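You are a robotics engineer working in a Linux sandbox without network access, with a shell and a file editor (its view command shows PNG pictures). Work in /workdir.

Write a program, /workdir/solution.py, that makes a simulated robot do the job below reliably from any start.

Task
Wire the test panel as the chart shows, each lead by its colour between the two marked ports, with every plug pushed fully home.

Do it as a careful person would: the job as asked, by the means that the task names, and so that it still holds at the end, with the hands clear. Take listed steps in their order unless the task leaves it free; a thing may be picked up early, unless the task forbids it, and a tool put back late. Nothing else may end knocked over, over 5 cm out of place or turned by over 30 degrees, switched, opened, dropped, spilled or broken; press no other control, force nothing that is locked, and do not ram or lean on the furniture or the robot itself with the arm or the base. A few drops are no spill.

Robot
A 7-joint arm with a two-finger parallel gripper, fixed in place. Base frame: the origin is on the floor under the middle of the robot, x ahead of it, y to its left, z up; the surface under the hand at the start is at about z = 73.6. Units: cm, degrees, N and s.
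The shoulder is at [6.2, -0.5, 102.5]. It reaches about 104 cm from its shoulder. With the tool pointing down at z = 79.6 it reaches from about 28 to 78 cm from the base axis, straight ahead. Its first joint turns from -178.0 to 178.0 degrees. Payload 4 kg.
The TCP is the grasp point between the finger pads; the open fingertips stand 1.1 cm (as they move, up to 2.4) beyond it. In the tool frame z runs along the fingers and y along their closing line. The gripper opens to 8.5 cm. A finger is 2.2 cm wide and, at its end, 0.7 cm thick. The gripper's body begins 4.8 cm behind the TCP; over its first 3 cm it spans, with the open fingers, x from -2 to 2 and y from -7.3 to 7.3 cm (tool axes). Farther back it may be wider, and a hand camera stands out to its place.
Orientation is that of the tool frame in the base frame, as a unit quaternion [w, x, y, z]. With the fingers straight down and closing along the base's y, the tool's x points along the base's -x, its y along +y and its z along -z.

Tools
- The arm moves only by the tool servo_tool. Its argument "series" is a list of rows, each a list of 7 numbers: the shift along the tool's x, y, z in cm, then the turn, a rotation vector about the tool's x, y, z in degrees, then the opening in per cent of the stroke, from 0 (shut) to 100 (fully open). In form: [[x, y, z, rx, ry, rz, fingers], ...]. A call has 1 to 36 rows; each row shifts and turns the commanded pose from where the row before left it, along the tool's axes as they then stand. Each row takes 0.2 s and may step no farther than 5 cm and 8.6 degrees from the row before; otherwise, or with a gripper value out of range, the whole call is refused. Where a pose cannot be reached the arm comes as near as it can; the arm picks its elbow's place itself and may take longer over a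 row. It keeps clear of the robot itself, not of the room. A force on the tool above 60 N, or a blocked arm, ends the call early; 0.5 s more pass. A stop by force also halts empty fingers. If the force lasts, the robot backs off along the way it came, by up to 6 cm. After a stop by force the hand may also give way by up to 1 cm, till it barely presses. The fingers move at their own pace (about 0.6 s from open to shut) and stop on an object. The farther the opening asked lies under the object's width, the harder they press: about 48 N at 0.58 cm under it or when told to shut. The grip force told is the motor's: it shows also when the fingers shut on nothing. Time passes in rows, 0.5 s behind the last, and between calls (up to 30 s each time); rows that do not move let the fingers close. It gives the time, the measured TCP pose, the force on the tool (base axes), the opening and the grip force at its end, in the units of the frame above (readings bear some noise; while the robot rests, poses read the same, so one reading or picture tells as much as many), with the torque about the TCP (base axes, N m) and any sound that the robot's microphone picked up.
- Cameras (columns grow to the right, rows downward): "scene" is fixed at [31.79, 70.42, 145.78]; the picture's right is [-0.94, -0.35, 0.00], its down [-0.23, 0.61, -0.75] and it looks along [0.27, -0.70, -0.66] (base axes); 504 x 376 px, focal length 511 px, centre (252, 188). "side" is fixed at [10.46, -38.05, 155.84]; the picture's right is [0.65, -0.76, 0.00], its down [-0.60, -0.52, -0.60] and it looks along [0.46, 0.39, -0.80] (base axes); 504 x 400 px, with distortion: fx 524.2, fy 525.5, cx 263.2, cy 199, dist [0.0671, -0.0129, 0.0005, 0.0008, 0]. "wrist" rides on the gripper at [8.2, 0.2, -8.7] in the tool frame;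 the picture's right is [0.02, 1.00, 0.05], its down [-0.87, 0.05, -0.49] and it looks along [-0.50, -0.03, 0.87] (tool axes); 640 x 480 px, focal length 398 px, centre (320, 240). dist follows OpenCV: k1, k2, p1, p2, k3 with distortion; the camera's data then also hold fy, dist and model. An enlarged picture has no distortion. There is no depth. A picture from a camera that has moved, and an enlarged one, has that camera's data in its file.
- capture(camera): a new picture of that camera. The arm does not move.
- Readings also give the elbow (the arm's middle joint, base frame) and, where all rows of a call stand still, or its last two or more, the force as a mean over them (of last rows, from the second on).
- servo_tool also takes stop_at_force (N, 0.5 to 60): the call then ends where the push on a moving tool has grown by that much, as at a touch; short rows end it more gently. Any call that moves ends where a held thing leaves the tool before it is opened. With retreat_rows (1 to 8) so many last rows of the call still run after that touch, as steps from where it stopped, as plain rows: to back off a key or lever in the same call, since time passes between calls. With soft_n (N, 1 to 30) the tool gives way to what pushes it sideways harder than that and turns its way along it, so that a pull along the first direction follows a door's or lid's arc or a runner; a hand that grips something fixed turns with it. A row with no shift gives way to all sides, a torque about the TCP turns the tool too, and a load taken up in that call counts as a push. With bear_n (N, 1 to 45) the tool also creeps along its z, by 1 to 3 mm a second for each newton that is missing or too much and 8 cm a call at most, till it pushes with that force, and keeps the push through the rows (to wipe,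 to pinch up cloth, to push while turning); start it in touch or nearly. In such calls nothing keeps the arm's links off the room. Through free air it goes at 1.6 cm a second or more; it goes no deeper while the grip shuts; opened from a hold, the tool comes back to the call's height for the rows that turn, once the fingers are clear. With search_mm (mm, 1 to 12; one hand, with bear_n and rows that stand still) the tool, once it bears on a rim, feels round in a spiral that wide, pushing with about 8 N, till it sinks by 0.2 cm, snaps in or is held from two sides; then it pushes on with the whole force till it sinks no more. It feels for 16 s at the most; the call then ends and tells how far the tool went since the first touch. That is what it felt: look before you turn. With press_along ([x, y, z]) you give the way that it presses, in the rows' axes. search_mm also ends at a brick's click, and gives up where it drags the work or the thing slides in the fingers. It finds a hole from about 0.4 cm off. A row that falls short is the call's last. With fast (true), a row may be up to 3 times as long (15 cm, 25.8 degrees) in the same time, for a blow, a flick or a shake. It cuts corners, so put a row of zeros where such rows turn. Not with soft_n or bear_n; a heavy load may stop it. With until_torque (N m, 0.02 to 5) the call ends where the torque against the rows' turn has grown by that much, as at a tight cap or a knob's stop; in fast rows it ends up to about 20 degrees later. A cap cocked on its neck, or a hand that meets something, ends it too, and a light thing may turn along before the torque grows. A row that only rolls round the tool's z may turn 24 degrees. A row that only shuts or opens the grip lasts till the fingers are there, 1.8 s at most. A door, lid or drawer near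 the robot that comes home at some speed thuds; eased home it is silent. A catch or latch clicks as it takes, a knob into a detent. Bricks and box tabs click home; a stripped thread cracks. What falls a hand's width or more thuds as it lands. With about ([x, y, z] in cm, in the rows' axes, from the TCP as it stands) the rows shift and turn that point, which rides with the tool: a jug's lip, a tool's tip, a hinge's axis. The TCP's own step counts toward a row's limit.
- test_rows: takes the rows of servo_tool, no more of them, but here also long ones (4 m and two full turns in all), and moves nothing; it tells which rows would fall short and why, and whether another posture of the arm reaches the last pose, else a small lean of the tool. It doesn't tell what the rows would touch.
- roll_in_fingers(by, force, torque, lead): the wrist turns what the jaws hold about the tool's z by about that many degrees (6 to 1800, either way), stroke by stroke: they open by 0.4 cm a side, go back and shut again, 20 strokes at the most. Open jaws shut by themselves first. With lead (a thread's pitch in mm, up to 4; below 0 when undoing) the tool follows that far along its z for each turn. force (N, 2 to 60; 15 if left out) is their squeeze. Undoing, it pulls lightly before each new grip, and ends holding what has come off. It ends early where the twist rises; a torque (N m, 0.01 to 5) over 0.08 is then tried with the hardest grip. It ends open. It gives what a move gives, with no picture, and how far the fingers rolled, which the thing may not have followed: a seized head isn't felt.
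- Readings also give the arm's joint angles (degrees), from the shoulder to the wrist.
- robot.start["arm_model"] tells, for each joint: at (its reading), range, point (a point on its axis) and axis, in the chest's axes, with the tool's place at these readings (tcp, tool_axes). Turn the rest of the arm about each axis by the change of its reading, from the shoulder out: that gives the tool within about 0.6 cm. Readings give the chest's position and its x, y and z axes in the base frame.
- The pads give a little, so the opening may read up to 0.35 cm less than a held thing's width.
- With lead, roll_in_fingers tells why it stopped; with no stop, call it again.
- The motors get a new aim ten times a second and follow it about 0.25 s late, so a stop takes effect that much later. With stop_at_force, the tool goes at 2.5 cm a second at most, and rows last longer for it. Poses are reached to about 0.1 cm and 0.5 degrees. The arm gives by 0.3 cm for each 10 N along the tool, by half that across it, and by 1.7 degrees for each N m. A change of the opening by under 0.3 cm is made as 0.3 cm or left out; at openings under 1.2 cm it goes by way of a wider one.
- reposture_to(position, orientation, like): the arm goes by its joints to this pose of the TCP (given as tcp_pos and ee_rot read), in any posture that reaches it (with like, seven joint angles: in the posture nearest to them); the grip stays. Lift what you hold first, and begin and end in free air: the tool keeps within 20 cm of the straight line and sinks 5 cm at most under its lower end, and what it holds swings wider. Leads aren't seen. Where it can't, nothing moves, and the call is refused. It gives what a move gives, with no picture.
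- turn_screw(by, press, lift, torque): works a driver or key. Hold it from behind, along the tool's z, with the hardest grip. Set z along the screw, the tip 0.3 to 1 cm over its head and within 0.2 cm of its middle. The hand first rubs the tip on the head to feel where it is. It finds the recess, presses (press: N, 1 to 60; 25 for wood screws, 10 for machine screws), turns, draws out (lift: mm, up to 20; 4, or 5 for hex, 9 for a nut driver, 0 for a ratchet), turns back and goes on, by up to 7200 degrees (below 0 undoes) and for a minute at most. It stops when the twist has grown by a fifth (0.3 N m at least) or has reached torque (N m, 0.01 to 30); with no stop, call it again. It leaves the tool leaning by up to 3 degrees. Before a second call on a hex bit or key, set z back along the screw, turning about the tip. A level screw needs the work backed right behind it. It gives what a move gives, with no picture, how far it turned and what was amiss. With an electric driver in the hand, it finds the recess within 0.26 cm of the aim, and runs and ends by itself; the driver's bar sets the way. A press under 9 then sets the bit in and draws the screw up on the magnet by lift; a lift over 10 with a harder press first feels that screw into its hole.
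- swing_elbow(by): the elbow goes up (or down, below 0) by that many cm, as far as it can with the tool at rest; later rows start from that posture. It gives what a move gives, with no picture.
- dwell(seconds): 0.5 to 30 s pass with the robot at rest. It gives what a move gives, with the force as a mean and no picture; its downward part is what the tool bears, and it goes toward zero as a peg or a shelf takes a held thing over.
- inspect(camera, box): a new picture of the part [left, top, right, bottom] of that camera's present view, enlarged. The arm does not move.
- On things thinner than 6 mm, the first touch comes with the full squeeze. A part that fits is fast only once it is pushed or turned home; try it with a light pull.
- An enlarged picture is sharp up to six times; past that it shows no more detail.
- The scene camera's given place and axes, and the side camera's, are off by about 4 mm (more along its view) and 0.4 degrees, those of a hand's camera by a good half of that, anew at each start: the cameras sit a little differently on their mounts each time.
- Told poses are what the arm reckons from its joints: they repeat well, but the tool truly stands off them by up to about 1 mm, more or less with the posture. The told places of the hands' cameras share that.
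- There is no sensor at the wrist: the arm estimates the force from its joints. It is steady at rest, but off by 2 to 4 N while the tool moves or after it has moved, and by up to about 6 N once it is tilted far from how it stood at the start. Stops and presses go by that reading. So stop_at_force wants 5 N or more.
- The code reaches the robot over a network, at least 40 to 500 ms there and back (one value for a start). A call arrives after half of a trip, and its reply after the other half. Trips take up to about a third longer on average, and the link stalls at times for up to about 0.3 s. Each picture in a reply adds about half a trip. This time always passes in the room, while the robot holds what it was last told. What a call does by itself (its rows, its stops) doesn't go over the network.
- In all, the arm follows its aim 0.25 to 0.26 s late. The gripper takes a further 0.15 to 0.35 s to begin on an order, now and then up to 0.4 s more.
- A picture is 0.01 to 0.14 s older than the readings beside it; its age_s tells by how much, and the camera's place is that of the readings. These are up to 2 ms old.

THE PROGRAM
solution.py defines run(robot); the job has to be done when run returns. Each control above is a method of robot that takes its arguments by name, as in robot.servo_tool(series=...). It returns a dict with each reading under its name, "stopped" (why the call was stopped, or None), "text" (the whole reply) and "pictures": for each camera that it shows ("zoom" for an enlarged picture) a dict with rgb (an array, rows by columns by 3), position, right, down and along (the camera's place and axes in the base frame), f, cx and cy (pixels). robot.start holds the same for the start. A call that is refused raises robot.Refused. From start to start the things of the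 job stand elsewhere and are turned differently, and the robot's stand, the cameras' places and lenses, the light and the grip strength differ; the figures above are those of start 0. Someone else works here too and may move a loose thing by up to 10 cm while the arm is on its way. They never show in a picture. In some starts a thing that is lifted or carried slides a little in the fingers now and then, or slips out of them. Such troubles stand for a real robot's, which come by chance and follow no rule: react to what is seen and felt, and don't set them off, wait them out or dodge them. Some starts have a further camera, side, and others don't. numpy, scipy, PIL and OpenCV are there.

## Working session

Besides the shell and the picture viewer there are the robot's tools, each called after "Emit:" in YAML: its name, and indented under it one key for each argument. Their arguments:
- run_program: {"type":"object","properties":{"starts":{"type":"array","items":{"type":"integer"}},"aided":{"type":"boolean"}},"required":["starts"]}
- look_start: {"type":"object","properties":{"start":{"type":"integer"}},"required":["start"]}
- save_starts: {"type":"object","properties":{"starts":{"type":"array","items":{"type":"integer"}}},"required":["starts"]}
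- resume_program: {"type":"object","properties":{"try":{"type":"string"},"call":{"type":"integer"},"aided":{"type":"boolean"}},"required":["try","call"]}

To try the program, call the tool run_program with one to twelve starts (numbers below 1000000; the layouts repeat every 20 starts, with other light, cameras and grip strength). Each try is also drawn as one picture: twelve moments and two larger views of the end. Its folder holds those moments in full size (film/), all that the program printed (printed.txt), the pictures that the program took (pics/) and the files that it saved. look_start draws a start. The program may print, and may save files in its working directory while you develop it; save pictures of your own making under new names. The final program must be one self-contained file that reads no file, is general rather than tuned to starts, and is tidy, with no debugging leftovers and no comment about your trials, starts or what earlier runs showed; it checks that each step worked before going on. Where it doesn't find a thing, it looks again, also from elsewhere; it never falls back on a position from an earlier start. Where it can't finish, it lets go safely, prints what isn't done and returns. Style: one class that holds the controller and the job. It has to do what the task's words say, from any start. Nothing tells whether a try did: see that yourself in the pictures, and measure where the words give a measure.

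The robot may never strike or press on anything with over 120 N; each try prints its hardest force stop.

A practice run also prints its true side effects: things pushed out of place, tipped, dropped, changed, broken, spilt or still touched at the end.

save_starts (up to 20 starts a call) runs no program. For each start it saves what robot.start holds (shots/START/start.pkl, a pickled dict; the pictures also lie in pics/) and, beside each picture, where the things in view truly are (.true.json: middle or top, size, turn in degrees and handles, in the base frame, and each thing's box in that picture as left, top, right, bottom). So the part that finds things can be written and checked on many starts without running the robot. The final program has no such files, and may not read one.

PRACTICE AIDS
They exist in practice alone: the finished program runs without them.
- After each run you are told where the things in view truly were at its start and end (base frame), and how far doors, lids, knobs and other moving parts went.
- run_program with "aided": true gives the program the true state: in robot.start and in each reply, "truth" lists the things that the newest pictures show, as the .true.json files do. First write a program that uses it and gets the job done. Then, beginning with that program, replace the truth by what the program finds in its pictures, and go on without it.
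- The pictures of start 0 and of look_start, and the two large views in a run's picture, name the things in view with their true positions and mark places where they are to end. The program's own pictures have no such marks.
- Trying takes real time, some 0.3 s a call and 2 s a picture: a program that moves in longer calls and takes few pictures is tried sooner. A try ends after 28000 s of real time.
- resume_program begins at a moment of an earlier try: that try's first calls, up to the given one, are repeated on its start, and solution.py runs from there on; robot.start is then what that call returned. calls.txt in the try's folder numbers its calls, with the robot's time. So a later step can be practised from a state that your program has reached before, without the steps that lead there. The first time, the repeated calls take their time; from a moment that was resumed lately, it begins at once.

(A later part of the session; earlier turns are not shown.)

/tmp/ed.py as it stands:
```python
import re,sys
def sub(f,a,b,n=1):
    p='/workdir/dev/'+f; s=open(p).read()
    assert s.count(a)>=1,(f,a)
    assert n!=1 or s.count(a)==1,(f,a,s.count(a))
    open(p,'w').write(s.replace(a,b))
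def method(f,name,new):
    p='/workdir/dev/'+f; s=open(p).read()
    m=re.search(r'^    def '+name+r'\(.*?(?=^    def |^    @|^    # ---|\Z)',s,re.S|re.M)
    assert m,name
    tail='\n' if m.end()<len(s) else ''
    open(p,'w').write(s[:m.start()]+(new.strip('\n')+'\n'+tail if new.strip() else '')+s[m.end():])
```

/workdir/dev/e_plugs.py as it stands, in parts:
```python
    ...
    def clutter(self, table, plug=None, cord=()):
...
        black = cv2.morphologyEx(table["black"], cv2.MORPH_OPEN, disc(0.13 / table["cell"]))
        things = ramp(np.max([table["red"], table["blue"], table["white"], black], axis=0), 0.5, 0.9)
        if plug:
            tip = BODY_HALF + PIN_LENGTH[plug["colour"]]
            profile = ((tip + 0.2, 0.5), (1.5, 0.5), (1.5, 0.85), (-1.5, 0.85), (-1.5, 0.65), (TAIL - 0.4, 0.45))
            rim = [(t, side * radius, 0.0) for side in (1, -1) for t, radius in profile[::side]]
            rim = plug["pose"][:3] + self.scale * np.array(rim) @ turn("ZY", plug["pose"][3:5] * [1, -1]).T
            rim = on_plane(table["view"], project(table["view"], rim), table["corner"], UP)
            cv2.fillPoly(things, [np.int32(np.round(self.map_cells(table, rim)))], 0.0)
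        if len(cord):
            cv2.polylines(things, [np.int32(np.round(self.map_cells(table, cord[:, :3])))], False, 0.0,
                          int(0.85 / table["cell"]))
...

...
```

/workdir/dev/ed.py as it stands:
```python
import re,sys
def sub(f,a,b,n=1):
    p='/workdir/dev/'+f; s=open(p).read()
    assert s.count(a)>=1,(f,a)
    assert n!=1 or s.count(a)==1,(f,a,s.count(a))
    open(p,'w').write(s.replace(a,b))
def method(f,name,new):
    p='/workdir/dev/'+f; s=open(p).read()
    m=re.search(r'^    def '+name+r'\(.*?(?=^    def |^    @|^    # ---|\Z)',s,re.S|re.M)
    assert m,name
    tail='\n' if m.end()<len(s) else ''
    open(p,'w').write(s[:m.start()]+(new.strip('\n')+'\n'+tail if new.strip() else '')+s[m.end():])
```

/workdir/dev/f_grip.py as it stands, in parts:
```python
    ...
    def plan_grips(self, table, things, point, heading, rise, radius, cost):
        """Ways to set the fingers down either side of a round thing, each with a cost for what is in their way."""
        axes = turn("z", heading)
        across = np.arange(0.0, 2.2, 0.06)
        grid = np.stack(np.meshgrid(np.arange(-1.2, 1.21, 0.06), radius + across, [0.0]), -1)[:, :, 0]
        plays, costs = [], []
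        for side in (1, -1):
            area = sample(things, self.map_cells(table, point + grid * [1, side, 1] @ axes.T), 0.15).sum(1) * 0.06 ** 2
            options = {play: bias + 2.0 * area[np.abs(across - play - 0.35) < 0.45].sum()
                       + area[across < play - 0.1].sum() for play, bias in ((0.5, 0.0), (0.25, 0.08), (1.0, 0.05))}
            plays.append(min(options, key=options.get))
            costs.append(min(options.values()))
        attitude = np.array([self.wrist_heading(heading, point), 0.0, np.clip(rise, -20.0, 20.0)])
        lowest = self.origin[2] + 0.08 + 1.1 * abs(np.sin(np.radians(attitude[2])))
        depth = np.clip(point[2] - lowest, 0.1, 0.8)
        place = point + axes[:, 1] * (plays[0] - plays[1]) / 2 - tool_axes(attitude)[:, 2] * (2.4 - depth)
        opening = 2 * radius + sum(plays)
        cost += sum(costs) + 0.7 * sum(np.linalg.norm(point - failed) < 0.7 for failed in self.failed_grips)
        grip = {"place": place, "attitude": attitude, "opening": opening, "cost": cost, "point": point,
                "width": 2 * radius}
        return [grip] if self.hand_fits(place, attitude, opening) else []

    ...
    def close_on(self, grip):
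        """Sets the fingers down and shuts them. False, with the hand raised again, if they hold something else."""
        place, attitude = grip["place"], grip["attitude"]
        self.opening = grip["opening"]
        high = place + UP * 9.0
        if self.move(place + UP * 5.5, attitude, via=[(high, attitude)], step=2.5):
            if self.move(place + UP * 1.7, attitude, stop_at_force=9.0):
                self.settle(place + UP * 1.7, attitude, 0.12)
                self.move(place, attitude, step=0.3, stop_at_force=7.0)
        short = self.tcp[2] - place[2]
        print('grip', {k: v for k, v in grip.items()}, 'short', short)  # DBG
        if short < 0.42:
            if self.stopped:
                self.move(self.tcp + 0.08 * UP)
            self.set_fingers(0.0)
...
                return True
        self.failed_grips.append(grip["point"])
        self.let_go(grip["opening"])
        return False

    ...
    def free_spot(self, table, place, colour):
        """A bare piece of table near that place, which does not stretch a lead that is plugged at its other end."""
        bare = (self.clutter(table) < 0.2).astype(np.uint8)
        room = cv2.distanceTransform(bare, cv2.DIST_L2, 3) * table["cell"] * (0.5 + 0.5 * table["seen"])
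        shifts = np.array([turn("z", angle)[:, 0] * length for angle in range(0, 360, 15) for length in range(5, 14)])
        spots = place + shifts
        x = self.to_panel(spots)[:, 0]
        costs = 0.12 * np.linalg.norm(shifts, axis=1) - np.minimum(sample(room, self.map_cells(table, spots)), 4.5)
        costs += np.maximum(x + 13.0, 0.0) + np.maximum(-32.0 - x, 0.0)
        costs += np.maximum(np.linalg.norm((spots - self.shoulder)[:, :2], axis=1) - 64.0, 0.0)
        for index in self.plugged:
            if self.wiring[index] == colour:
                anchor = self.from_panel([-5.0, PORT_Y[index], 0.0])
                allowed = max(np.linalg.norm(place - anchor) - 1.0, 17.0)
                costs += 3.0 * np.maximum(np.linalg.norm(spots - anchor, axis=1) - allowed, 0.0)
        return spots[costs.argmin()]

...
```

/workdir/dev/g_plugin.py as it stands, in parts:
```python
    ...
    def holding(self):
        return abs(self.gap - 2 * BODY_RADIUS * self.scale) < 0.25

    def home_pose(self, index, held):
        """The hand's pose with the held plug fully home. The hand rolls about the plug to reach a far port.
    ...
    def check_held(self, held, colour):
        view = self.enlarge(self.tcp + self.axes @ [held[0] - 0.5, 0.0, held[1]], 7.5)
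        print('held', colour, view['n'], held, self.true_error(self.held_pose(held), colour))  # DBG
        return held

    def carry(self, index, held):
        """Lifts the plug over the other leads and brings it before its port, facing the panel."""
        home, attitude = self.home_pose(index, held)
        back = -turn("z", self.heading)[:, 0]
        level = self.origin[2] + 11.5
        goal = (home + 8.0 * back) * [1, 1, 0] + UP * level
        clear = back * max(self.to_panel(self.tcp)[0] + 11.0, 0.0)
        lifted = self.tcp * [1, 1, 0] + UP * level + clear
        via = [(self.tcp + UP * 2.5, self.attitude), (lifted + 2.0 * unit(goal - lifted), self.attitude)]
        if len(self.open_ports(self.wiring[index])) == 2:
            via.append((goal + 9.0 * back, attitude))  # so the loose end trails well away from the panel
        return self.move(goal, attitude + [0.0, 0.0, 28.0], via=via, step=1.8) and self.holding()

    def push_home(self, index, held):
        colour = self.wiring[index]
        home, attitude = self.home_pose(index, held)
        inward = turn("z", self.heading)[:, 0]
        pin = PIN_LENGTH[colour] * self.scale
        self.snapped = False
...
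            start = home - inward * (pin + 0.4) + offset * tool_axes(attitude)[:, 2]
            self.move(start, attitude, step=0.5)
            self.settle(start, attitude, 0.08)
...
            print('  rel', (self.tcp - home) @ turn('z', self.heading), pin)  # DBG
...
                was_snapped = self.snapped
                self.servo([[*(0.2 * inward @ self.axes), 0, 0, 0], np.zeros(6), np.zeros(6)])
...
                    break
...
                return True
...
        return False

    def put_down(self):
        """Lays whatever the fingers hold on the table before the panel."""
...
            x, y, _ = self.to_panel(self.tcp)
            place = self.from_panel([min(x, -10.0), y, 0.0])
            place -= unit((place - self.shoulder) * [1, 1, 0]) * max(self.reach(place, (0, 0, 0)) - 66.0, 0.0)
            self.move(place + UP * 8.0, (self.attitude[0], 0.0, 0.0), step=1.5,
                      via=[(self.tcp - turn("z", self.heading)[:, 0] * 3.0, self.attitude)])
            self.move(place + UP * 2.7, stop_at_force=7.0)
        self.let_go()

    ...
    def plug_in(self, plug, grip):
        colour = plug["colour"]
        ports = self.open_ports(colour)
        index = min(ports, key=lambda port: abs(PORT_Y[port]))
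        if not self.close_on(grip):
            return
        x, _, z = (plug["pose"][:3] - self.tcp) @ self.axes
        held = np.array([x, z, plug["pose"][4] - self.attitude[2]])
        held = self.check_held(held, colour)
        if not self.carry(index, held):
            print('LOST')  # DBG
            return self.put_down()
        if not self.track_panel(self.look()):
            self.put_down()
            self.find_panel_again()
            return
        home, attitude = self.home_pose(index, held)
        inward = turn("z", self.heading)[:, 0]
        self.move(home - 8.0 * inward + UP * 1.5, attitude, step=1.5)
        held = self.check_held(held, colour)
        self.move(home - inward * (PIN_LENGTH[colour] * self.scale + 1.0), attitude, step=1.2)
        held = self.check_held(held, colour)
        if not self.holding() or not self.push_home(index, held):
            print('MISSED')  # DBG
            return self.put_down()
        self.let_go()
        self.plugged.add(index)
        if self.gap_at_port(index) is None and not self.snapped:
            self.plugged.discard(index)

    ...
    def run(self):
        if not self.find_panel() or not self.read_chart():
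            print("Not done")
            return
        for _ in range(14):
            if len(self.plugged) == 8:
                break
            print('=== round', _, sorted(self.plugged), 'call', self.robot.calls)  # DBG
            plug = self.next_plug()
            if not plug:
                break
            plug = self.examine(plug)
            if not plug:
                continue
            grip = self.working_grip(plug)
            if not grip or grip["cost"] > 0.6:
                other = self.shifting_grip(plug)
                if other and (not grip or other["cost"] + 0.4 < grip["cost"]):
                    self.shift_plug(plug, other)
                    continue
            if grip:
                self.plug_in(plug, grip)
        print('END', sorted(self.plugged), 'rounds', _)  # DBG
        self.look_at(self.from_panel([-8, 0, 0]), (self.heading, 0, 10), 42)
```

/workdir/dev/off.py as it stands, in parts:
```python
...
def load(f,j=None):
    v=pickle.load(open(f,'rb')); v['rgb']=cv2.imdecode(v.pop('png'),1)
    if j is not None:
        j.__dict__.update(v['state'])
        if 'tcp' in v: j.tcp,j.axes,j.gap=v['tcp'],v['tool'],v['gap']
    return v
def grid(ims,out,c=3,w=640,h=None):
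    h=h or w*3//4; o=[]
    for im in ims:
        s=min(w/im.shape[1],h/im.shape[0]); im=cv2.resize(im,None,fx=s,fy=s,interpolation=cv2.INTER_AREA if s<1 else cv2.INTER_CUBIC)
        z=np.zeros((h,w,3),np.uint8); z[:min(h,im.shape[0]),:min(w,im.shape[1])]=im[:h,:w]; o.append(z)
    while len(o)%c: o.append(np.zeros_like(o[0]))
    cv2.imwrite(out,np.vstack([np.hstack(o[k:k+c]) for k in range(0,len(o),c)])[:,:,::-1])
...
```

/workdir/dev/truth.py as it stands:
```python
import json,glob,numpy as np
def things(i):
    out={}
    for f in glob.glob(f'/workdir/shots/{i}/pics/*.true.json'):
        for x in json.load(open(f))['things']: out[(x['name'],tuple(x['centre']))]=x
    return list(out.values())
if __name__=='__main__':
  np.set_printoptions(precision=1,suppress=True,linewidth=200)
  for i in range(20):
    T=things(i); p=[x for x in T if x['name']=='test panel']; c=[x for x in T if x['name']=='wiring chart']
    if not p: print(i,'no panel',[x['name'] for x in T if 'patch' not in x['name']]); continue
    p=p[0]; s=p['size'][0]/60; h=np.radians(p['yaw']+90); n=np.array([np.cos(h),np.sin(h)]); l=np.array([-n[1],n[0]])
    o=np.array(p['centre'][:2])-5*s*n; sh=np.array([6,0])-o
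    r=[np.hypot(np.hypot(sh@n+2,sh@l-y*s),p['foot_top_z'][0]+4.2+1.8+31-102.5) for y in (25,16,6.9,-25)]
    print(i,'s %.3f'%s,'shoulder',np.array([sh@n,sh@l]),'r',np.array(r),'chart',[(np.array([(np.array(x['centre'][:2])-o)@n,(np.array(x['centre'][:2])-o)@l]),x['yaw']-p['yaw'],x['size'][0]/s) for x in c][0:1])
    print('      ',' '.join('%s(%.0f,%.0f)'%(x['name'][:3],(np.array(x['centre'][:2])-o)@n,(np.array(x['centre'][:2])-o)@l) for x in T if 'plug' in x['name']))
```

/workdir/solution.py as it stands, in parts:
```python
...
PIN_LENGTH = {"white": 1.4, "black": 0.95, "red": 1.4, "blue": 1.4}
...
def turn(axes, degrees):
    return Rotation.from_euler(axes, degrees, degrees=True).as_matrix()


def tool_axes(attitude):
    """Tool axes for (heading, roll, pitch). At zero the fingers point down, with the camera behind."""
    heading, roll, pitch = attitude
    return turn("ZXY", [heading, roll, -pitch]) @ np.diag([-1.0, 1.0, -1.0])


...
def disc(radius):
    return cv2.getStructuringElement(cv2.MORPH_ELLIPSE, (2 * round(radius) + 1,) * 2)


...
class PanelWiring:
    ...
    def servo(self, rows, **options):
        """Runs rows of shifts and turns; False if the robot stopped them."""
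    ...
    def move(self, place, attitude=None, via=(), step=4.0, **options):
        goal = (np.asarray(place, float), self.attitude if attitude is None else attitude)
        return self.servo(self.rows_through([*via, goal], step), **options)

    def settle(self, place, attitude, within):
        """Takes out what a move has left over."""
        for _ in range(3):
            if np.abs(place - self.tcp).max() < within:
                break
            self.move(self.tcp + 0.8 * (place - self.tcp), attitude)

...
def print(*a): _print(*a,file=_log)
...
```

View /workdir/v/m.jpg

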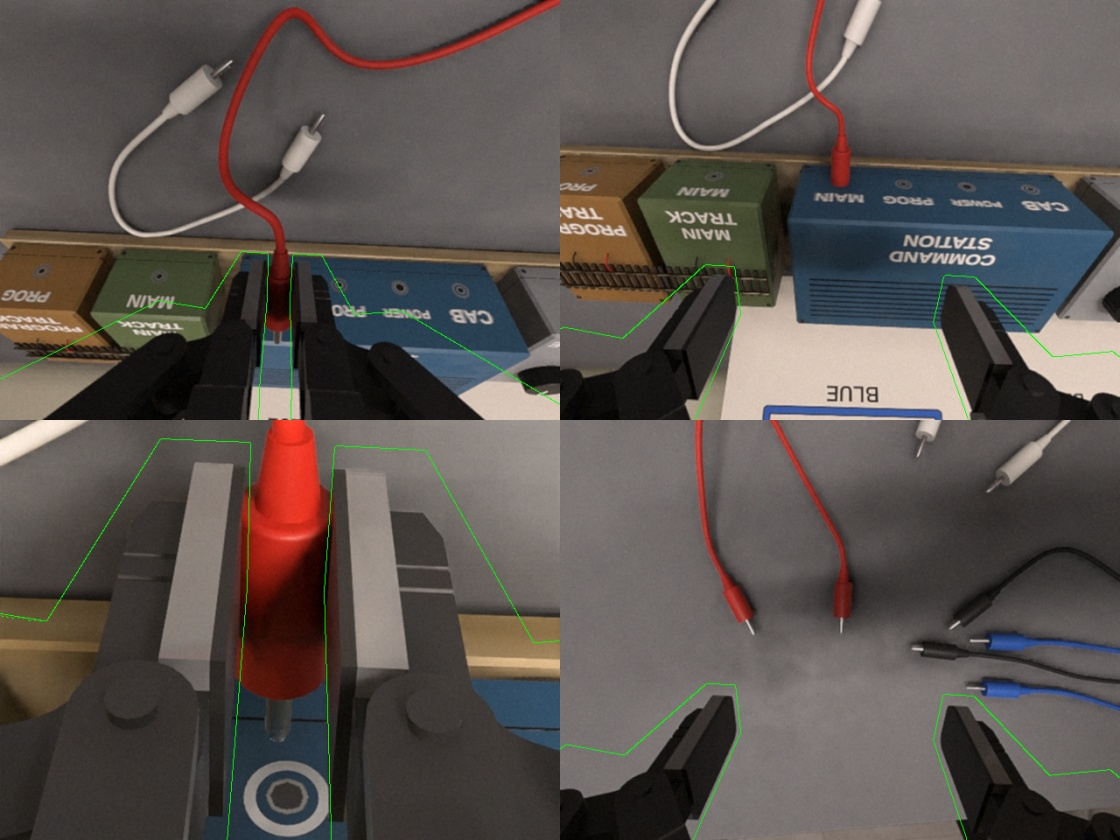

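```bash
cd /workdir && cat > /tmp/e.py <<'E'
from ed import *
sub('f_grip.py','if self.gap > 0.12 and abs(self.gap - grip["width"]) < (0.2 if grip["width"] > 1.0 else 0.45):','if self.gap > 0.03 and abs(self.gap - grip["width"]) < (0.2 if grip["width"] > 1.0 else 0.6):')
sub('g_plugin.py','if self.gap > 0.12:','if self.gap > 0.03:')
sub('g_plugin.py','attitude + [0.0, 0.0, 22.0]','attitude + [0.0, 0.0, 28.0]')
sub('e_plugs.py','''        things = np.maximum(things, 0.3 * (1.0 - table["seen"]))
''','')
sub('e_plugs.py','''                          int(0.85 / table["cell"]))
        return things''','''                          int(0.85 / table["cell"]))
        thick = cv2.morphologyEx(things, cv2.MORPH_CLOSE, disc(0.2 / table["cell"]))
        thick = cv2.morphologyEx(thick, cv2.MORPH_OPEN, disc(0.4 / table["cell"]))
        return np.max([1.5 * thick, 0.4 * things, 0.15 * (1.0 - table["seen"])], axis=0)''')
sub('e_plugs.py','"""What lies on the map besides that plug and that piece of its cord."""','"""What lies on the map besides that plug and that piece of its cord; plugs count for more than cords."""')
sub('f_grip.py','(self.clutter(table) < 0.5)','(self.clutter(table) < 0.2)')
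sub('f_grip.py','@ axes.T), 0.3).sum(1)','@ axes.T), 0.15).sum(1)')
method('g_plugin.py','push_home','''
    def push_home(self, index, held):
        colour = self.wiring[index]
        home, attitude = self.home_pose(index, held)
        inward = turn("z", self.heading)[:, 0]
        pin = PIN_LENGTH[colour] * self.scale
        self.snapped = False
        for offset in (0.0, -0.2, 0.2):
            start = home - inward * (pin + 0.4) + offset * tool_axes(attitude)[:, 2]
            self.move(start, attitude, step=0.5)
            self.settle(start, attitude, 0.08)
            self.move(self.tcp + inward * (pin + 0.2), step=0.15, stop_at_force=8.0)
            print('  rel', (self.tcp - home) @ turn('z', self.heading), pin)  # DBG
            for _ in range(20):
                was_snapped = self.snapped
                self.servo([[*(0.2 * inward @ self.axes), 0, 0, 0], np.zeros(6), np.zeros(6)])
                short, push = (home - self.tcp) @ inward, -self.force @ inward
                print('  push', colour, index, (self.tcp - home) @ turn('z', self.heading), round(push, 1), self.snapped)  # DBG
                missed = short > pin - 0.35 and push > 8.0
                if was_snapped or missed or short < -0.6 or push > 42.0 or not self.holding():
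                    break
            if missed: self.check_held(held, colour)  # DBG
            self.move(self.tcp - inward * np.clip(push / 22.0, 0.0, 1.5), step=0.3)
            if not missed:
                return True
            self.move(self.tcp - inward * 0.6)
        return False
''')
sub('g_plugin.py','''        if not self.carry(index, held):
''','''        held = self.check_held(held, colour)
        if not self.carry(index, held):
''')
sub('g_plugin.py','for _ in range(24):','for _ in range(14):')
E
./py /tmp/e.py && ./mk full && python3 -m py_compile solution.py && echo ok
```

```text
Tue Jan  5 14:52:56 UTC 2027
ok
```

Emit:
run_program:
  starts: [9,3,0,1,2,4]
  aided: true

```text
start 9: the program ran to its end; ended at 798 s after 433 calls; force stops 0; side effects: none; picture: runs/009_start9/film.png
truly, at the start (base frame, cm): black patch lead middle [42.6, 1.5, 74.3]; black patch plug middle [43.2, 15.4, 74.6], turned 163.0 degrees; black patch plug middle [46.1, 12.5, 74.6], turned -149.0 degrees; white patch lead middle [63.9, 4.7, 74.4]; white patch plug middle [55.8, 8.7, 74.6], turned 34.0 degrees; white patch plug middle [59.7, 14.3, 74.6], turned -120.0 degrees; red patch lead middle [57.9, 26.8, 75.0]; red patch plug middle [48.3, 22.4, 74.6], turned -102.0 degrees; red patch plug middle [49.4, 30.3, 74.6], turned -76.0 degrees; blue patch lead middle [36.9, -2.5, 74.4]; blue patch plug middle [39.2, 11.0, 74.6], turned 167.0 degrees; blue patch plug middle [43.2, 10.4, 74.6], turned 168.0 degrees
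truly, at the end (base frame, cm): black patch lead middle [43.0, 1.1, 74.3]; black patch plug middle [43.4, 15.5, 74.7], turned 147.0 degrees; black patch plug middle [47.7, 11.6, 74.7], turned -158.0 degrees; white patch lead middle [63.9, 4.7, 74.4]; white patch plug middle [55.8, 8.7, 74.6], turned 34.0 degrees; white patch plug middle [59.7, 14.3, 74.6], turned -120.0 degrees; red patch lead middle [61.9, 8.5, 76.3]; red patch plug middle [68.7, 12.4, 78.1], turned 84.0 degrees; red patch plug middle [67.9, 3.1, 78.1], turned -95.0 degrees; blue patch lead middle [51.9, 8.1, 75.0]; blue patch plug middle [69.1, 17.1, 78.1], turned 84.0 degrees; blue patch plug middle [58.5, -5.4, 74.6], turned 87.0 degrees; test panel middle [76.4, 18.8, 78.4], turned -95.0 degrees

start 3: the program ran to its end; ended at 907 s after 489 calls; force stops 0; side effects: none; picture: runs/009_start3/film.png
truly, at the start (base frame, cm): black patch lead middle [60.7, 10.2, 75.2]; black patch plug middle [53.4, 21.8, 75.6], turned -157.0 degrees; black patch plug middle [57.1, 23.4, 75.6], turned -157.0 degrees; white patch lead middle [56.6, 6.7, 76.1]; white patch plug middle [51.2, 15.8, 75.6], turned 172.0 degrees; white patch plug middle [63.3, 15.2, 75.6], turned 160.0 degrees; red patch lead middle [48.3, 29.9, 75.8]; red patch plug middle [41.0, 21.9, 75.6], turned -62.0 degrees; red patch plug middle [39.9, 30.0, 75.6], turned -38.0 degrees; blue patch lead middle [38.4, 3.8, 75.4]; blue patch plug middle [34.3, 17.1, 75.6], turned -163.0 degrees; blue patch plug middle [39.6, 16.9, 75.6], turned 171.0 degrees
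truly, at the end (base frame, cm): black patch lead middle [42.9, 41.4, 75.8]; black patch plug middle [46.2, 52.8, 75.6], turned 138.0 degrees; black patch plug middle [61.7, 37.9, 78.8], turned 100.0 degrees; white patch lead middle [52.1, 44.8, 77.6]; white patch plug middle [61.0, 42.3, 78.8], turned 99.0 degrees; white patch plug middle [59.3, 51.1, 78.8], turned 101.0 degrees; red patch lead middle [47.7, 30.6, 75.7]; red patch plug middle [40.9, 22.1, 75.6], turned -58.0 degrees; red patch plug middle [39.1, 30.5, 75.6], turned -35.0 degrees; blue patch lead middle [38.4, 3.8, 75.4]; blue patch plug middle [34.3, 17.1, 75.6], turned -163.0 degrees; blue patch plug middle [39.6, 16.9, 75.6], turned 171.0 degrees; test panel middle [69.0, 37.0, 79.1], turned -79.0 degrees

start 0: the program ran to its end; ended at 630 s after 405 calls; force stops 0; side effects: none; picture: runs/009_start0/film.png
truly, at the start (base frame, cm): black patch lead middle [57.7, -6.9, 74.1]; black patch plug middle [51.7, 5.2, 74.3], turned 11.0 degrees; black patch plug middle [58.7, 5.1, 74.3], turned -21.0 degrees; white patch lead middle [54.5, -16.1, 74.0]; white patch plug middle [52.7, -6.0, 74.3], turned -166.0 degrees; white patch plug middle [61.5, -8.7, 74.3], turned 146.0 degrees; red patch lead middle [55.2, 14.8, 74.0]; red patch plug middle [46.7, 20.1, 74.3], turned -132.0 degrees; red patch plug middle [49.2, 21.6, 74.3], turned -130.0 degrees; blue patch lead middle [38.2, -9.6, 73.9]; blue patch plug middle [36.1, 6.1, 74.3], turned 171.0 degrees; blue patch plug middle [45.9, 1.9, 74.3], turned 173.0 degrees; test panel middle [74.6, 11.2, 78.1], turned -96.0 degrees; wiring chart middle [92.4, 5.3, 86.0], turned -100.0 degrees
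truly, at the end (base frame, cm): black patch lead middle [51.6, 36.0, 74.5]; black patch plug middle [66.3, 31.1, 77.8], turned 69.0 degrees; black patch plug middle [55.1, 45.8, 74.3], turned -106.0 degrees; white patch lead middle [62.9, 39.2, 75.7]; white patch plug middle [68.2, 35.6, 77.8], turned 69.0 degrees; white patch plug middle [71.5, 44.5, 77.8], turned 69.0 degrees; red patch lead middle [64.5, 47.8, 74.0]; red patch plug middle [55.6, 43.3, 74.3], turned -76.0 degrees; red patch plug middle [55.0, 48.7, 74.4], turned -93.0 degrees; blue patch lead middle [56.1, 24.4, 75.3]; blue patch plug middle [64.7, 26.6, 77.8], turned 69.0 degrees; blue patch plug middle [56.4, 4.3, 77.8], turned 68.0 degrees; test panel middle [72.4, 26.2, 78.1], turned -111.0 degrees

start 1: the program ran to its end; ended at 840 s after 476 calls; force stops 0; side effects: none; picture: runs/009_start1/film.png
truly, at the start (base frame, cm): black patch lead middle [50.5, 14.7, 75.3]; black patch plug middle [45.4, 27.3, 75.5], turned -168.0 degrees; black patch plug middle [49.7, 28.4, 75.7], turned -160.0 degrees; white patch lead middle [61.8, 6.9, 75.2]; white patch plug middle [55.4, 14.0, 75.5], turned -150.0 degrees; white patch plug middle [59.0, 15.9, 75.6], turned -157.0 degrees; red patch lead middle [48.1, 26.2, 75.2]; red patch plug middle [41.4, 28.5, 75.5], turned -133.0 degrees; red patch plug middle [39.9, 31.3, 75.5], turned 51.0 degrees; blue patch lead middle [41.2, 1.4, 75.2]; blue patch plug middle [31.9, 9.6, 75.5], turned -150.0 degrees; blue patch plug middle [31.9, 13.2, 75.5], turned -135.0 degrees; test panel middle [64.9, 39.9, 79.0], turned -79.0 degrees; wiring chart middle [84.7, 42.0, 87.9], turned -79.0 degrees
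truly, at the end (base frame, cm): black patch lead middle [41.6, 42.4, 75.8]; black patch plug middle [57.8, 40.7, 78.7], turned 100.0 degrees; black patch plug middle [43.0, 55.3, 75.5], turned -72.0 degrees; white patch lead middle [48.7, 48.8, 76.9]; white patch plug middle [57.1, 45.1, 78.7], turned 101.0 degrees; white patch plug middle [55.4, 53.7, 78.7], turned 101.0 degrees; red patch lead middle [48.3, 26.5, 75.2]; red patch plug middle [41.3, 28.3, 75.5], turned -159.0 degrees; red patch plug middle [39.6, 31.2, 75.5], turned 50.0 degrees; blue patch lead middle [41.2, 1.4, 75.2]; blue patch plug middle [31.9, 9.6, 75.5], turned -150.0 degrees; blue patch plug middle [31.9, 13.2, 75.5], turned -135.0 degrees; test panel middle [64.9, 39.9, 79.0], turned -79.0 degrees

start 2: the program ran to its end; ended at 378 s after 269 calls; force stops 0; side effects: none; picture: runs/009_start2/film.png
truly, at the start (base frame, cm): black patch lead middle [47.7, -2.5, 73.8]; black patch plug middle [46.2, 7.8, 74.2], turned 163.0 degrees; black patch plug middle [56.5, 11.2, 74.1], turned 147.0 degrees; white patch lead middle [58.2, -8.0, 73.9]; white patch plug middle [58.9, 2.2, 74.1], turned 174.0 degrees; white patch plug middle [64.1, -0.7, 74.1], turned 150.0 degrees; red patch lead middle [60.2, 20.1, 74.0]; red patch plug middle [50.5, 16.5, 74.1], turned -80.0 degrees; red patch plug middle [51.1, 21.7, 74.2], turned -88.0 degrees; blue patch lead middle [34.8, -10.8, 73.9]; blue patch plug middle [33.8, -5.6, 74.1], turned -98.0 degrees; blue patch plug middle [35.0, 4.6, 74.2], turned 131.0 degrees
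truly, at the end (base frame, cm): black patch lead middle [52.8, 29.3, 74.4]; black patch plug middle [59.4, 39.4, 74.2], turned 77.0 degrees; black patch plug middle [69.4, 19.8, 77.7], turned 78.0 degrees; white patch lead middle [63.7, 31.0, 75.7]; white patch plug middle [70.6, 24.5, 77.7], turned 78.0 degrees; white patch plug middle [72.4, 33.9, 77.7], turned 79.0 degrees; red patch lead middle [62.1, 16.7, 73.8]; red patch plug middle [55.9, 24.4, 74.1], turned -148.0 degrees; red patch plug middle [57.6, 24.4, 74.2], turned -148.0 degrees; blue patch lead middle [34.8, -10.8, 73.9]; blue patch plug middle [33.8, -5.6, 74.1], turned -98.0 degrees; blue patch plug middle [35.0, 4.6, 74.2], turned 131.0 degrees; test panel middle [76.3, 16.0, 78.0], turned -101.0 degrees

start 4: the program ran to its end; ended at 665 s after 465 calls; force stops 0; side effects: none; picture: runs/009_start4/film.png
truly, at the start (base frame, cm): black patch lead middle [43.2, -1.9, 73.7]; black patch plug middle [44.2, 11.9, 73.9], turned 166.0 degrees; black patch plug middle [48.1, 10.9, 73.9], turned 166.0 degrees; white patch lead middle [65.5, 4.4, 73.9]; white patch plug middle [59.9, 11.1, 73.9], turned -174.0 degrees; white patch plug middle [67.9, 15.5, 74.0], turned 170.0 degrees; red patch lead middle [56.0, 21.6, 74.0]; red patch plug middle [49.1, 15.9, 74.0], turned -52.0 degrees; red patch plug middle [45.5, 23.1, 74.0], turned -81.0 degrees; blue patch lead middle [50.1, -12.6, 73.6]; blue patch plug middle [42.9, 0.3, 73.9], turned -168.0 degrees; blue patch plug middle [50.5, -1.6, 73.9], turned 145.0 degrees
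truly, at the end (base frame, cm): black patch lead middle [49.6, 32.5, 74.3]; black patch plug middle [54.8, 44.9, 73.9], turned 96.0 degrees; black patch plug middle [67.9, 26.7, 77.2], turned 96.0 degrees; white patch lead middle [59.3, 35.6, 75.5]; white patch plug middle [67.5, 31.3, 77.2], turned 96.0 degrees; white patch plug middle [66.4, 40.2, 77.3], turned 97.0 degrees; red patch lead middle [55.4, 23.6, 73.8]; red patch plug middle [49.1, 28.1, 74.0], turned -125.0 degrees; red patch plug middle [45.5, 25.6, 74.1], turned -98.0 degrees; blue patch lead middle [50.6, -12.2, 73.6]; blue patch plug middle [43.9, 1.2, 74.0], turned -156.0 degrees; blue patch plug middle [50.5, -1.6, 74.0], turned 143.0 degrees; test panel middle [75.1, 25.3, 77.6], turned -83.0 degrees
```

```bash
cd /workdir && cat > dev/brief.py <<'E'
import sys,re
for d in sys.argv[1:]:
    print('#####',d); cur=''; pushes=[]
    def flush():
        global cur,pushes
        if pushes: cur+=' P(%s n%d max%.0f end%s %s)'%(pushes[0][0],len(pushes),max(p[2] for p in pushes),pushes[-1][1],'snap' if pushes[-1][3]=='True' else 'NO'); pushes=[]
    v=0
    for l in open(d+'/log.txt'):
        l=l.rstrip()
        if l.startswith('  . '):
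            if 'reach' in l: flush(); cur+=' OOR'
            elif 'blocked' in l: flush(); cur+=' BLOCK'
            m=re.search(r"heard: ([^']*)",l)
            if m and m.group(1)!='snap': flush(); cur+=' HEARD:'+m.group(1)
            continue
        if l.startswith('  view'): v=int(l.split()[1])+1; continue
        m=re.match(r'  push (\w+) (\d) \[ *(\S+).*\] (\S+) (\w+)',l)
        if m: pushes.append((m.group(2),'%.1f'%float(m.group(3)),float(m.group(4)),m.group(5))); continue
        flush()
        if l.startswith('==='): print(cur); cur='r%s c%s v%d:'%(l.split()[2],l.split()[-1],v)
        elif l.startswith('examine'): cur+=' ex-'+l.split()[1]
        elif l.startswith('grip'): cur+=' G(%.1f,%.1f)'%(float(re.search(r"'cost': ([-\d.e]+)",l).group(1)),float(l.split()[-1]))
        elif l.startswith('track'):
            m=re.search(r'(\d+) (True|False) \[(.*)\] (\S+)',l); x=[float(a) for a in m.group(3).split()]
            if m.group(2)=='False': cur+=' T!'
            elif max(map(abs,x))>0.15 or abs(float(m.group(4)))>0.4: cur+=' T(%.1f,%.1f,%.1f)'%(x[0],x[1],float(m.group(4)))
        elif l.startswith('gap'): a=l.split(); cur+=' gap%s=%.2f/%s'%(a[1],float(a[3]),a[4])
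        elif l.startswith('scan'): cur+=' s%d'%l.count('array')
        elif l.startswith('chart'): cur+=' chart%d'%(l.count("'")//2)
        elif l.startswith('survey'): cur+=' survey %s %.3f'%(l.split()[1],float(l.split()[2]))
        elif l.startswith('held'):
            m=re.search(r"array\(\[(.*)\]\)",l)
            if m:
                x=[float(a) for a in m.group(1).split(',')]
                if max(map(abs,x[:3]))>0.22 or abs(x[4]-x[5])>3: cur+=' H%s(%.1f,%.1f,%.1f,%.0f)'%(l.split()[2],*x[:3],x[4]-x[5])
        elif l.startswith(('efforts','  rel','  #')): pass
        else: cur+=' '+l[:40]
    print(cur)
E
python3 dev/brief.py runs/009_*
```

```text
##### runs/009_start0
 survey 41 0.025 chart0 chart0 chart8
r0 c23 v14: s8 ex-white G(0.0,-0.0) P(2 n10 max14 end0.1 snap) gap2=-0.07/0.98
r1 c58 v22: s1 ex-white G(0.8,0.1) P(1 n8 max21 end-0.0 snap) gap1=0.01/1.0
r2 c91 v30: s6 ex-blue G(0.0,-0.0) H37(-0.1,0.0,0.3,0) H38(0.0,0.0,0.2,0) P(4 n10 max18 end0.0 snap) gap4=-0.06/0.99
r3 c130 v40: s1 ex-blue G(0.4,0.0) P(7 n5 max15 end0.2 snap) gap7=-0.06/0.98
r4 c161 v48: s4 ex-black shift [-4.95  4.95  0.  ] G(0.0,0.0)
r5 c176 v51: s4 ex-black G(0.0,-0.0) P(3 n2 max10 end-0.8 NO) P(3 n5 max16 end0.1 snap) gap3=-0.08/0.95
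r6 c213 v60: s1 ex-black shift [-11.258   6.5     0.   ] G(0.2,0.1)
r7 c228 v63: s1 ex-black G(0.5,0.2) H66(-0.6,0.0,0.2,-3) T! T! T! T(-1.3,0.4,0.5)
r8 c257 v74: s3 ex-black shift [-10.392   6.      0.   ] G(2.9,0.0)
r9 c284 v83: s1 ex-black G(0.5,0.2) H86(-0.1,-0.0,-0.0,3) OOR T! T! T! T(-1.3,0.4,0.5)
r10 c314 v94: s1 ex-black G(0.0,0.0) T! T! T! T(-0.8,0.3,-0.7)
r11 c343 v105: s1 ex-black shift [ 0. -6.  0.] G(0.5,0.0)
r12 c362 v110: s1 ex-black G(0.0,-0.1) T! T! T! T(-0.8,0.3,-0.7)
r13 c391 v121: s1 ex-black G(0.6,0.5) END [1, 2, 3, 4, 7] rounds 13 real 782.2063610553741
##### runs/009_start1
 survey 43 0.021 chart8
r0 c19 v12: s8 ex-white G(0.2,0.1) P(2 n3 max11 end-1.2 NO) P(2 n5 max14 end0.1 snap) gap2=-0.06/1.0
r1 c59 v21: s1 ex-white shift [-4.33  2.5   0.  ] G(0.1,-0.0)
r2 c74 v24: s1 ex-white G(0.1,0.0) P(1 n9 max10 end0.1 snap) gap1=-0.05/1.0
r3 c108 v32: s6 ex-black G(0.4,0.2) P(3 n2 max8 end-0.7 NO) P(3 n5 max15 end0.1 snap) gap3=-0.05/0.99
r4 c148 v41: s1 ex-black G(0.0,-0.0) T! T! T! T(-0.7,-0.8,0.5)
r5 c177 v52: s1 ex-black G(0.0,0.1) T! T! T! T(-0.7,-0.8,0.5)
r6 c210 v65: s1 ex-black G(0.0,0.0) T! T! T! T(-0.2,-0.8,-0.8)
r7 c243 v78: s1 ex-black G(0.0,-0.0) T! T! T! T(-0.7,-0.8,0.5)
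r8 c276 v91: s1 ex-black G(0.0,0.0) T! T! T! T(-0.7,-0.8,0.4)
r9 c309 v104: s1 ex-black G(0.0,-0.0) T! T! T! T(-0.7,-0.8,0.5)
r10 c342 v117: s1 ex-black G(0.0,-0.1) T! T! T! T(-0.7,-0.8,0.5)
r11 c375 v130: s1 ex-black G(0.0,0.1) T! T! T! T(-0.7,-0.8,0.4)
r12 c408 v143: s1 ex-black G(0.0,-0.0) T! T! T! T(-0.7,-0.8,0.5)
r13 c441 v156: s1 ex-black G(0.0,-0.0) T! T! T! T(-0.7,-0.8,0.5) END [1, 2, 3] rounds 13 real 750.2094337940216
##### runs/009_start2
 survey 41 0.016 chart0 chart0 chart6 chart8
r0 c25 v15: s8 ex-white G(0.0,-0.1) P(2 n4 max13 end0.1 snap) gap2=-0.07/0.99
r1 c54 v23: s1 ex-white G(0.5,0.0) P(1 n4 max9 end0.1 snap) gap1=-0.04/1.0
r2 c84 v31: s6 ex-black G(0.0,0.1) P(3 n4 max12 end0.0 snap) gap3=-0.07/0.95
r3 c113 v39: s1 ex-black G(0.0,-0.0) T! T! T! T(-1.2,0.6,-0.7)
r4 c142 v50: s1 ex-black G(0.0,0.1) T! T! T! T(-1.2,0.6,-0.6)
r5 c175 v63: s1 ex-black G(0.0,0.1) T! T! T! T(-0.8,0.6,-1.8)
r6 c208 v76: s1 ex-black G(0.0,0.0) T! T! T! T(-0.8,0.6,-1.9)
r7 c241 v89: OOR OOR OOR OOR OOR OOR OOR OOR OOR OOR OOR OOR OOR s0 END [1, 2, 3] rounds 7 real 371.26383805274963
##### runs/009_start3
 survey 40 0.018 chart8
r0 c19 v12: s8 ex-white G(0.0,0.0) P(2 n8 max13 end0.1 snap) gap2=-0.05/1.0
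r1 c54 v20: s1 ex-white G(0.4,-0.1) P(1 n8 max12 end-0.0 snap) gap1=-0.04/1.0
r2 c88 v28: s6 ex-black G(0.0,-0.0) P(3 n2 max8 end-0.7 NO) P(3 n4 max12 end0.0 snap) gap3=-0.05/1.0
r3 c128 v37: s1 ex-black G(0.0,0.0) T! T! T! T(-0.6,-0.6,0.3)
r4 c157 v48: s1 ex-black G(0.0,-0.0) T! T! T! T(-0.6,-0.6,0.3)
r5 c190 v61: s1 ex-black G(0.0,-0.0) T! T! T! T(-0.6,-0.6,0.3)
r6 c223 v74: s1 ex-black G(0.0,-0.0) T! T! T! T(-0.6,-0.6,0.3)
r7 c256 v87: s1 ex-black G(0.0,-0.1) T! T! T! T(-1.1,-0.1,0.3)
r8 c289 v100: s1 ex-black G(0.0,0.0) T! T! T! T(-0.6,-0.6,0.3)
r9 c322 v113: s1 ex-black G(0.0,-0.0) T! T! T! T(-0.6,-0.6,0.3)
r10 c355 v126: s1 ex-black G(0.0,0.0) T! T! T! T(-0.6,-0.6,0.3)
r11 c388 v139: s1 ex-black G(0.0,0.0) T! T! T! T(-0.6,-0.6,0.3)
r12 c421 v152: s1 ex-black G(0.0,0.0) T! T! T! T(-0.6,-0.6,0.3)
r13 c454 v165: s1 ex-black G(0.0,-0.0) T! T! T! T(-0.6,-0.6,0.3) END [1, 2, 3] rounds 13 real 779.6400682926178
##### runs/009_start4
 survey 43 0.025 chart8
r0 c19 v12: s8 ex-white G(0.1,0.0) P(2 n2 max9 end-1.2 NO) P(2 n6 max21 end0.1 snap) gap2=-0.05/1.0
r1 c57 v21: s1 ex-white shift [-7.727 -2.071  0.   ] G(0.0,0.0)
r2 c72 v24: s1 ex-white G(0.0,0.1) P(1 n7 max16 end-0.1 snap) gap1=-0.03/1.0
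r3 c104 v32: s6 ex-black G(0.0,0.1) P(3 n6 max13 end-0.0 snap) gap3=-0.04/0.92
r4 c135 v40: s1 ex-black G(0.0,0.0) T! T! T! T(-1.1,-0.3,-1.2)
r5 c164 v51: s1 ex-black G(0.0,-0.0) T! T! T! T(-1.1,-0.3,-1.2)
r6 c199 v65: s1 ex-black G(0.0,-0.0) T! T! T! T(-1.1,-0.4,-1.3)
r7 c232 v78: s2 ex-black G(0.0,0.1) T! T! T! T(-1.1,-0.3,-1.3)
r8 c265 v91: s1 ex-black G(0.0,0.0) T! T! T! T(-1.1,-0.3,-1.3)
r9 c298 v104: s1 ex-black G(0.0,-0.1) T! T! T! T(-1.1,-0.3,-1.2)
r10 c331 v117: s2 ex-black G(0.0,0.1) T! T! T! T(-1.1,-0.3,-1.3)
r11 c364 v130: s1 ex-black G(0.0,0.1) T! T! T! T(-1.1,-0.3,-1.3)
r12 c397 v143: s2 ex-black G(0.0,0.0) T! T! T! T(-1.1,-0.3,-1.3)
r13 c430 v156: s2 ex-black G(0.0,0.1) T! T! T! T(-1.1,-0.3,-1.3) END [1, 2, 3] rounds 13 real 634.7291240692139
##### runs/009_start9
 survey 45 0.022 chart8
r0 c19 v12: s8 ex-red G(0.1,0.1) P(5 n9 max11 end0.1 snap) gap5=-0.07/1.0
r1 c53 v20: s1 ex-red G(0.0,0.0) P(6 n3 max9 end0.1 snap) gap6=-0.06/1.0
r2 c81 v28: s6 ex-blue G(0.0,0.0) P(4 n6 max14 end0.1 snap) gap4=-0.06/1.0
r3 c112 v36: s1 ex-blue G(0.2,0.2) T! T! T(-0.2,0.4,-2.4)
r4 c141 v47: s1 ex-blue G(0.0,0.1) T! T! T(-0.2,0.4,-2.4)
r5 c170 v58: s1 ex-blue G(0.0,0.0) T! T! T(-0.2,0.4,-2.4)
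r6 c199 v69: s1 ex-blue G(0.0,-0.0) T! T! T(-0.2,0.4,-2.4)
r7 c228 v80: s1 ex-blue G(0.0,0.0) T! T! T(-0.2,0.4,-2.4)
r8 c257 v91: s1 ex-blue G(0.0,0.0) T! T! T(-0.2,0.4,-2.3)
r9 c286 v102: s1 ex-blue G(0.0,-0.0) T! T! T(-0.2,0.4,-2.3)
r10 c315 v113: s1 ex-blue G(0.0,0.2) T! T! T(-0.2,0.4,-2.4)
r11 c344 v124: s1 ex-blue G(0.0,-0.0) T! T! T(-0.2,0.4,-2.4)
r12 c373 v135: s1 ex-blue G(0.0,0.0) T! T! T(-0.2,0.4,-2.3)
r13 c402 v146: s1 ex-blue G(0.0,0.1) T! T! T(-0.2,0.4,-2.4) END [4, 5, 6] rounds 13 real 693.2919013500214
```

```bash
cd /workdir && cat > dev/vs2.py <<'E'
from off import *
c=int(sys.argv[2]); w=int(sys.argv[3]); ims=[]
for a in sys.argv[4:]:
    s,ks=a.split(':')
    for b in ks.split(','):
        for k in range(int(b.split('-')[0]),int(b.split('-')[-1])+1):
            im=load(f'runs/{sys.argv[1]}_start{s}/v{k:03d}.pkl')['rgb'].copy()
            cv2.putText(im,f'{s}:{k}',(5,28),0,1,(255,255,0),2); ims.append(im)
grid(ims,'/workdir/v/m.jpg',c,w)
E
./py dev/vs2.py 009 4 400 0:60,63,65,67,77,123 1:45 2:43 9:40 2:9-11; awk '/=== round 6 /,/=== round 8 /' runs/009_start2/log.txt | grep '^  \. ' | cut -c1-190 | sed 's/F \[[^]]*\]//' | sed -n '8,28p'
```

```text
  . t324.4 [58.8  39.58 75.99] [-12.1   0.2   0.6]  gap 2.36 0.0 J [  20   72  -50   52 -130  -72  -72]  
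  . t325.9 [58.8  39.59 75.99] [-12.1   0.2   0.6]  gap 1.36 20.9 J [  20   72  -50   52 -130  -72  -72]  
  . t329.7 [65.59 44.03 85.02] [-11.2  30.1  28. ]  gap 1.36 21.2 J [  24   52  -25   85 -100  -20 -123]  
  . t332.9 [58.8  39.6  81.39] [-11.3  -0.1  -0.1]  gap 1.36 20.6 J [  21   68  -50   49 -134  -78  -68]  
  . t335.6 [58.71 39.46 76.07] [-11.3  -0.1   0. ]  gap 1.36 20.6 J [  21   72  -48   52 -132  -73  -70]  
  . t337.2 [58.81 39.49 76.12] [-11.3  -0.1   0. ]  gap 2.52 0.0 J [  21   72  -48   51 -132  -73  -70]  
  . t338.4 [58.8  39.46 79.13] [-11.3  -0.1   0. ]  gap 2.52 0.1 J [  21   70  -49   50 -133  -76  -69]  
  . t339.9 [57.23 38.22 86.98] [-11.3  -0.1   0. ]  gap 2.52 0.1 J [  19   62  -51   52 -136  -81  -70]  
  . t342.7 [ 44.17   8.13 109.43] [10.4  0.  20.1]  gap 8.52 0.0 J [ -69   22 -105  103 -148  -66  -33]  
  . t345.0 [ 40.88 -18.81 109.49] [-25.1   0.1  19.9]  gap 8.52 0.0 J [-101   31 -108  102 -138  -73  -38]  
  . t347.9 [ 22.93 -38.89 109.54] [-59.   -0.2  20. ]  gap 8.52 0.0 J [-130   39 -108   98 -131  -79  -38]  
  . t353.8 [55.56 18.16 98.27] [-10.   -0.2  25.2]  gap 8.52 0.0 J [-134  -22 -153   99 -174  -40  -36]  
  . t356.1 [61.   15.53 92.56] [ 3.7  0.2 24.9]  gap 8.52 0.1 J [-160  -28 -174  100 -176  -28  -14]  
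  . t357.5 [57.87 13.93 95.08] [-0.8 -1.5 15. ]  gap 8.52 0.0 J [-160  -27 -174   92 -176  -47  -17]  ['out of reach, approached as far as the arm can: row 3 (row 3: joint 
  . t358.9 [55.73 10.04 96.3 ] [-3.4 -3.1 10.3]  gap 8.52 0.1 J [-165  -25 -175   91 -176  -55  -17]  ['out of reach, approached as far as the arm can: row 2 (row 2: joint 3, 
  . t360.3 [55.32 13.39 97.22] [-5.  -4.4  6.7]  gap 8.52 0.1 J [-160  -28 -174   84 -176  -63  -22]  ['out of reach, approached as far as the arm can: row 2 (row 2: joint 
  . t361.9 [54.94 17.08 97.79] [-6.1 -4.4  5.6]  gap 8.52 0.1 J [-156  -30 -174   80 -176  -67  -26]  ['out of reach, approached as far as the arm can: row 2 (row 2: joint 
  . t363.1 [54.63 15.23 98.49] [-7.4 -5.1  4.6]  gap 8.52 0.0 J [-158  -29 -175   80 -176  -69  -26]  ['out of reach, approached as far as the arm can: row 1 (row 1: joint 
  . t364.7 [53.24  7.67 99.28] [-8.6 -5.4  3.2]  gap 8.52 0.1 J [-166  -25 -175   85 -176  -69  -19]  ['out of reach, approached as far as the arm can: row 3 (row 3: joint 
  . t366.1 [54.29 12.39 99.64] [-9.6 -6.2  2.7]  gap 8.52 0.1 J [-160  -28 -174   79 -176  -73  -25]  ['out of reach, approached as far as the arm can: row 2 (row 2: joint 3, 
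  . t367.5 [54.9  18.24 99.74] [-10.   -5.7   3.8]  gap 8.52 0.1 J [-155  -31 -175   74 -176  -75  -31]  ['out of reach, approached as far as the arm can: row 2 (row 2: joint 
```

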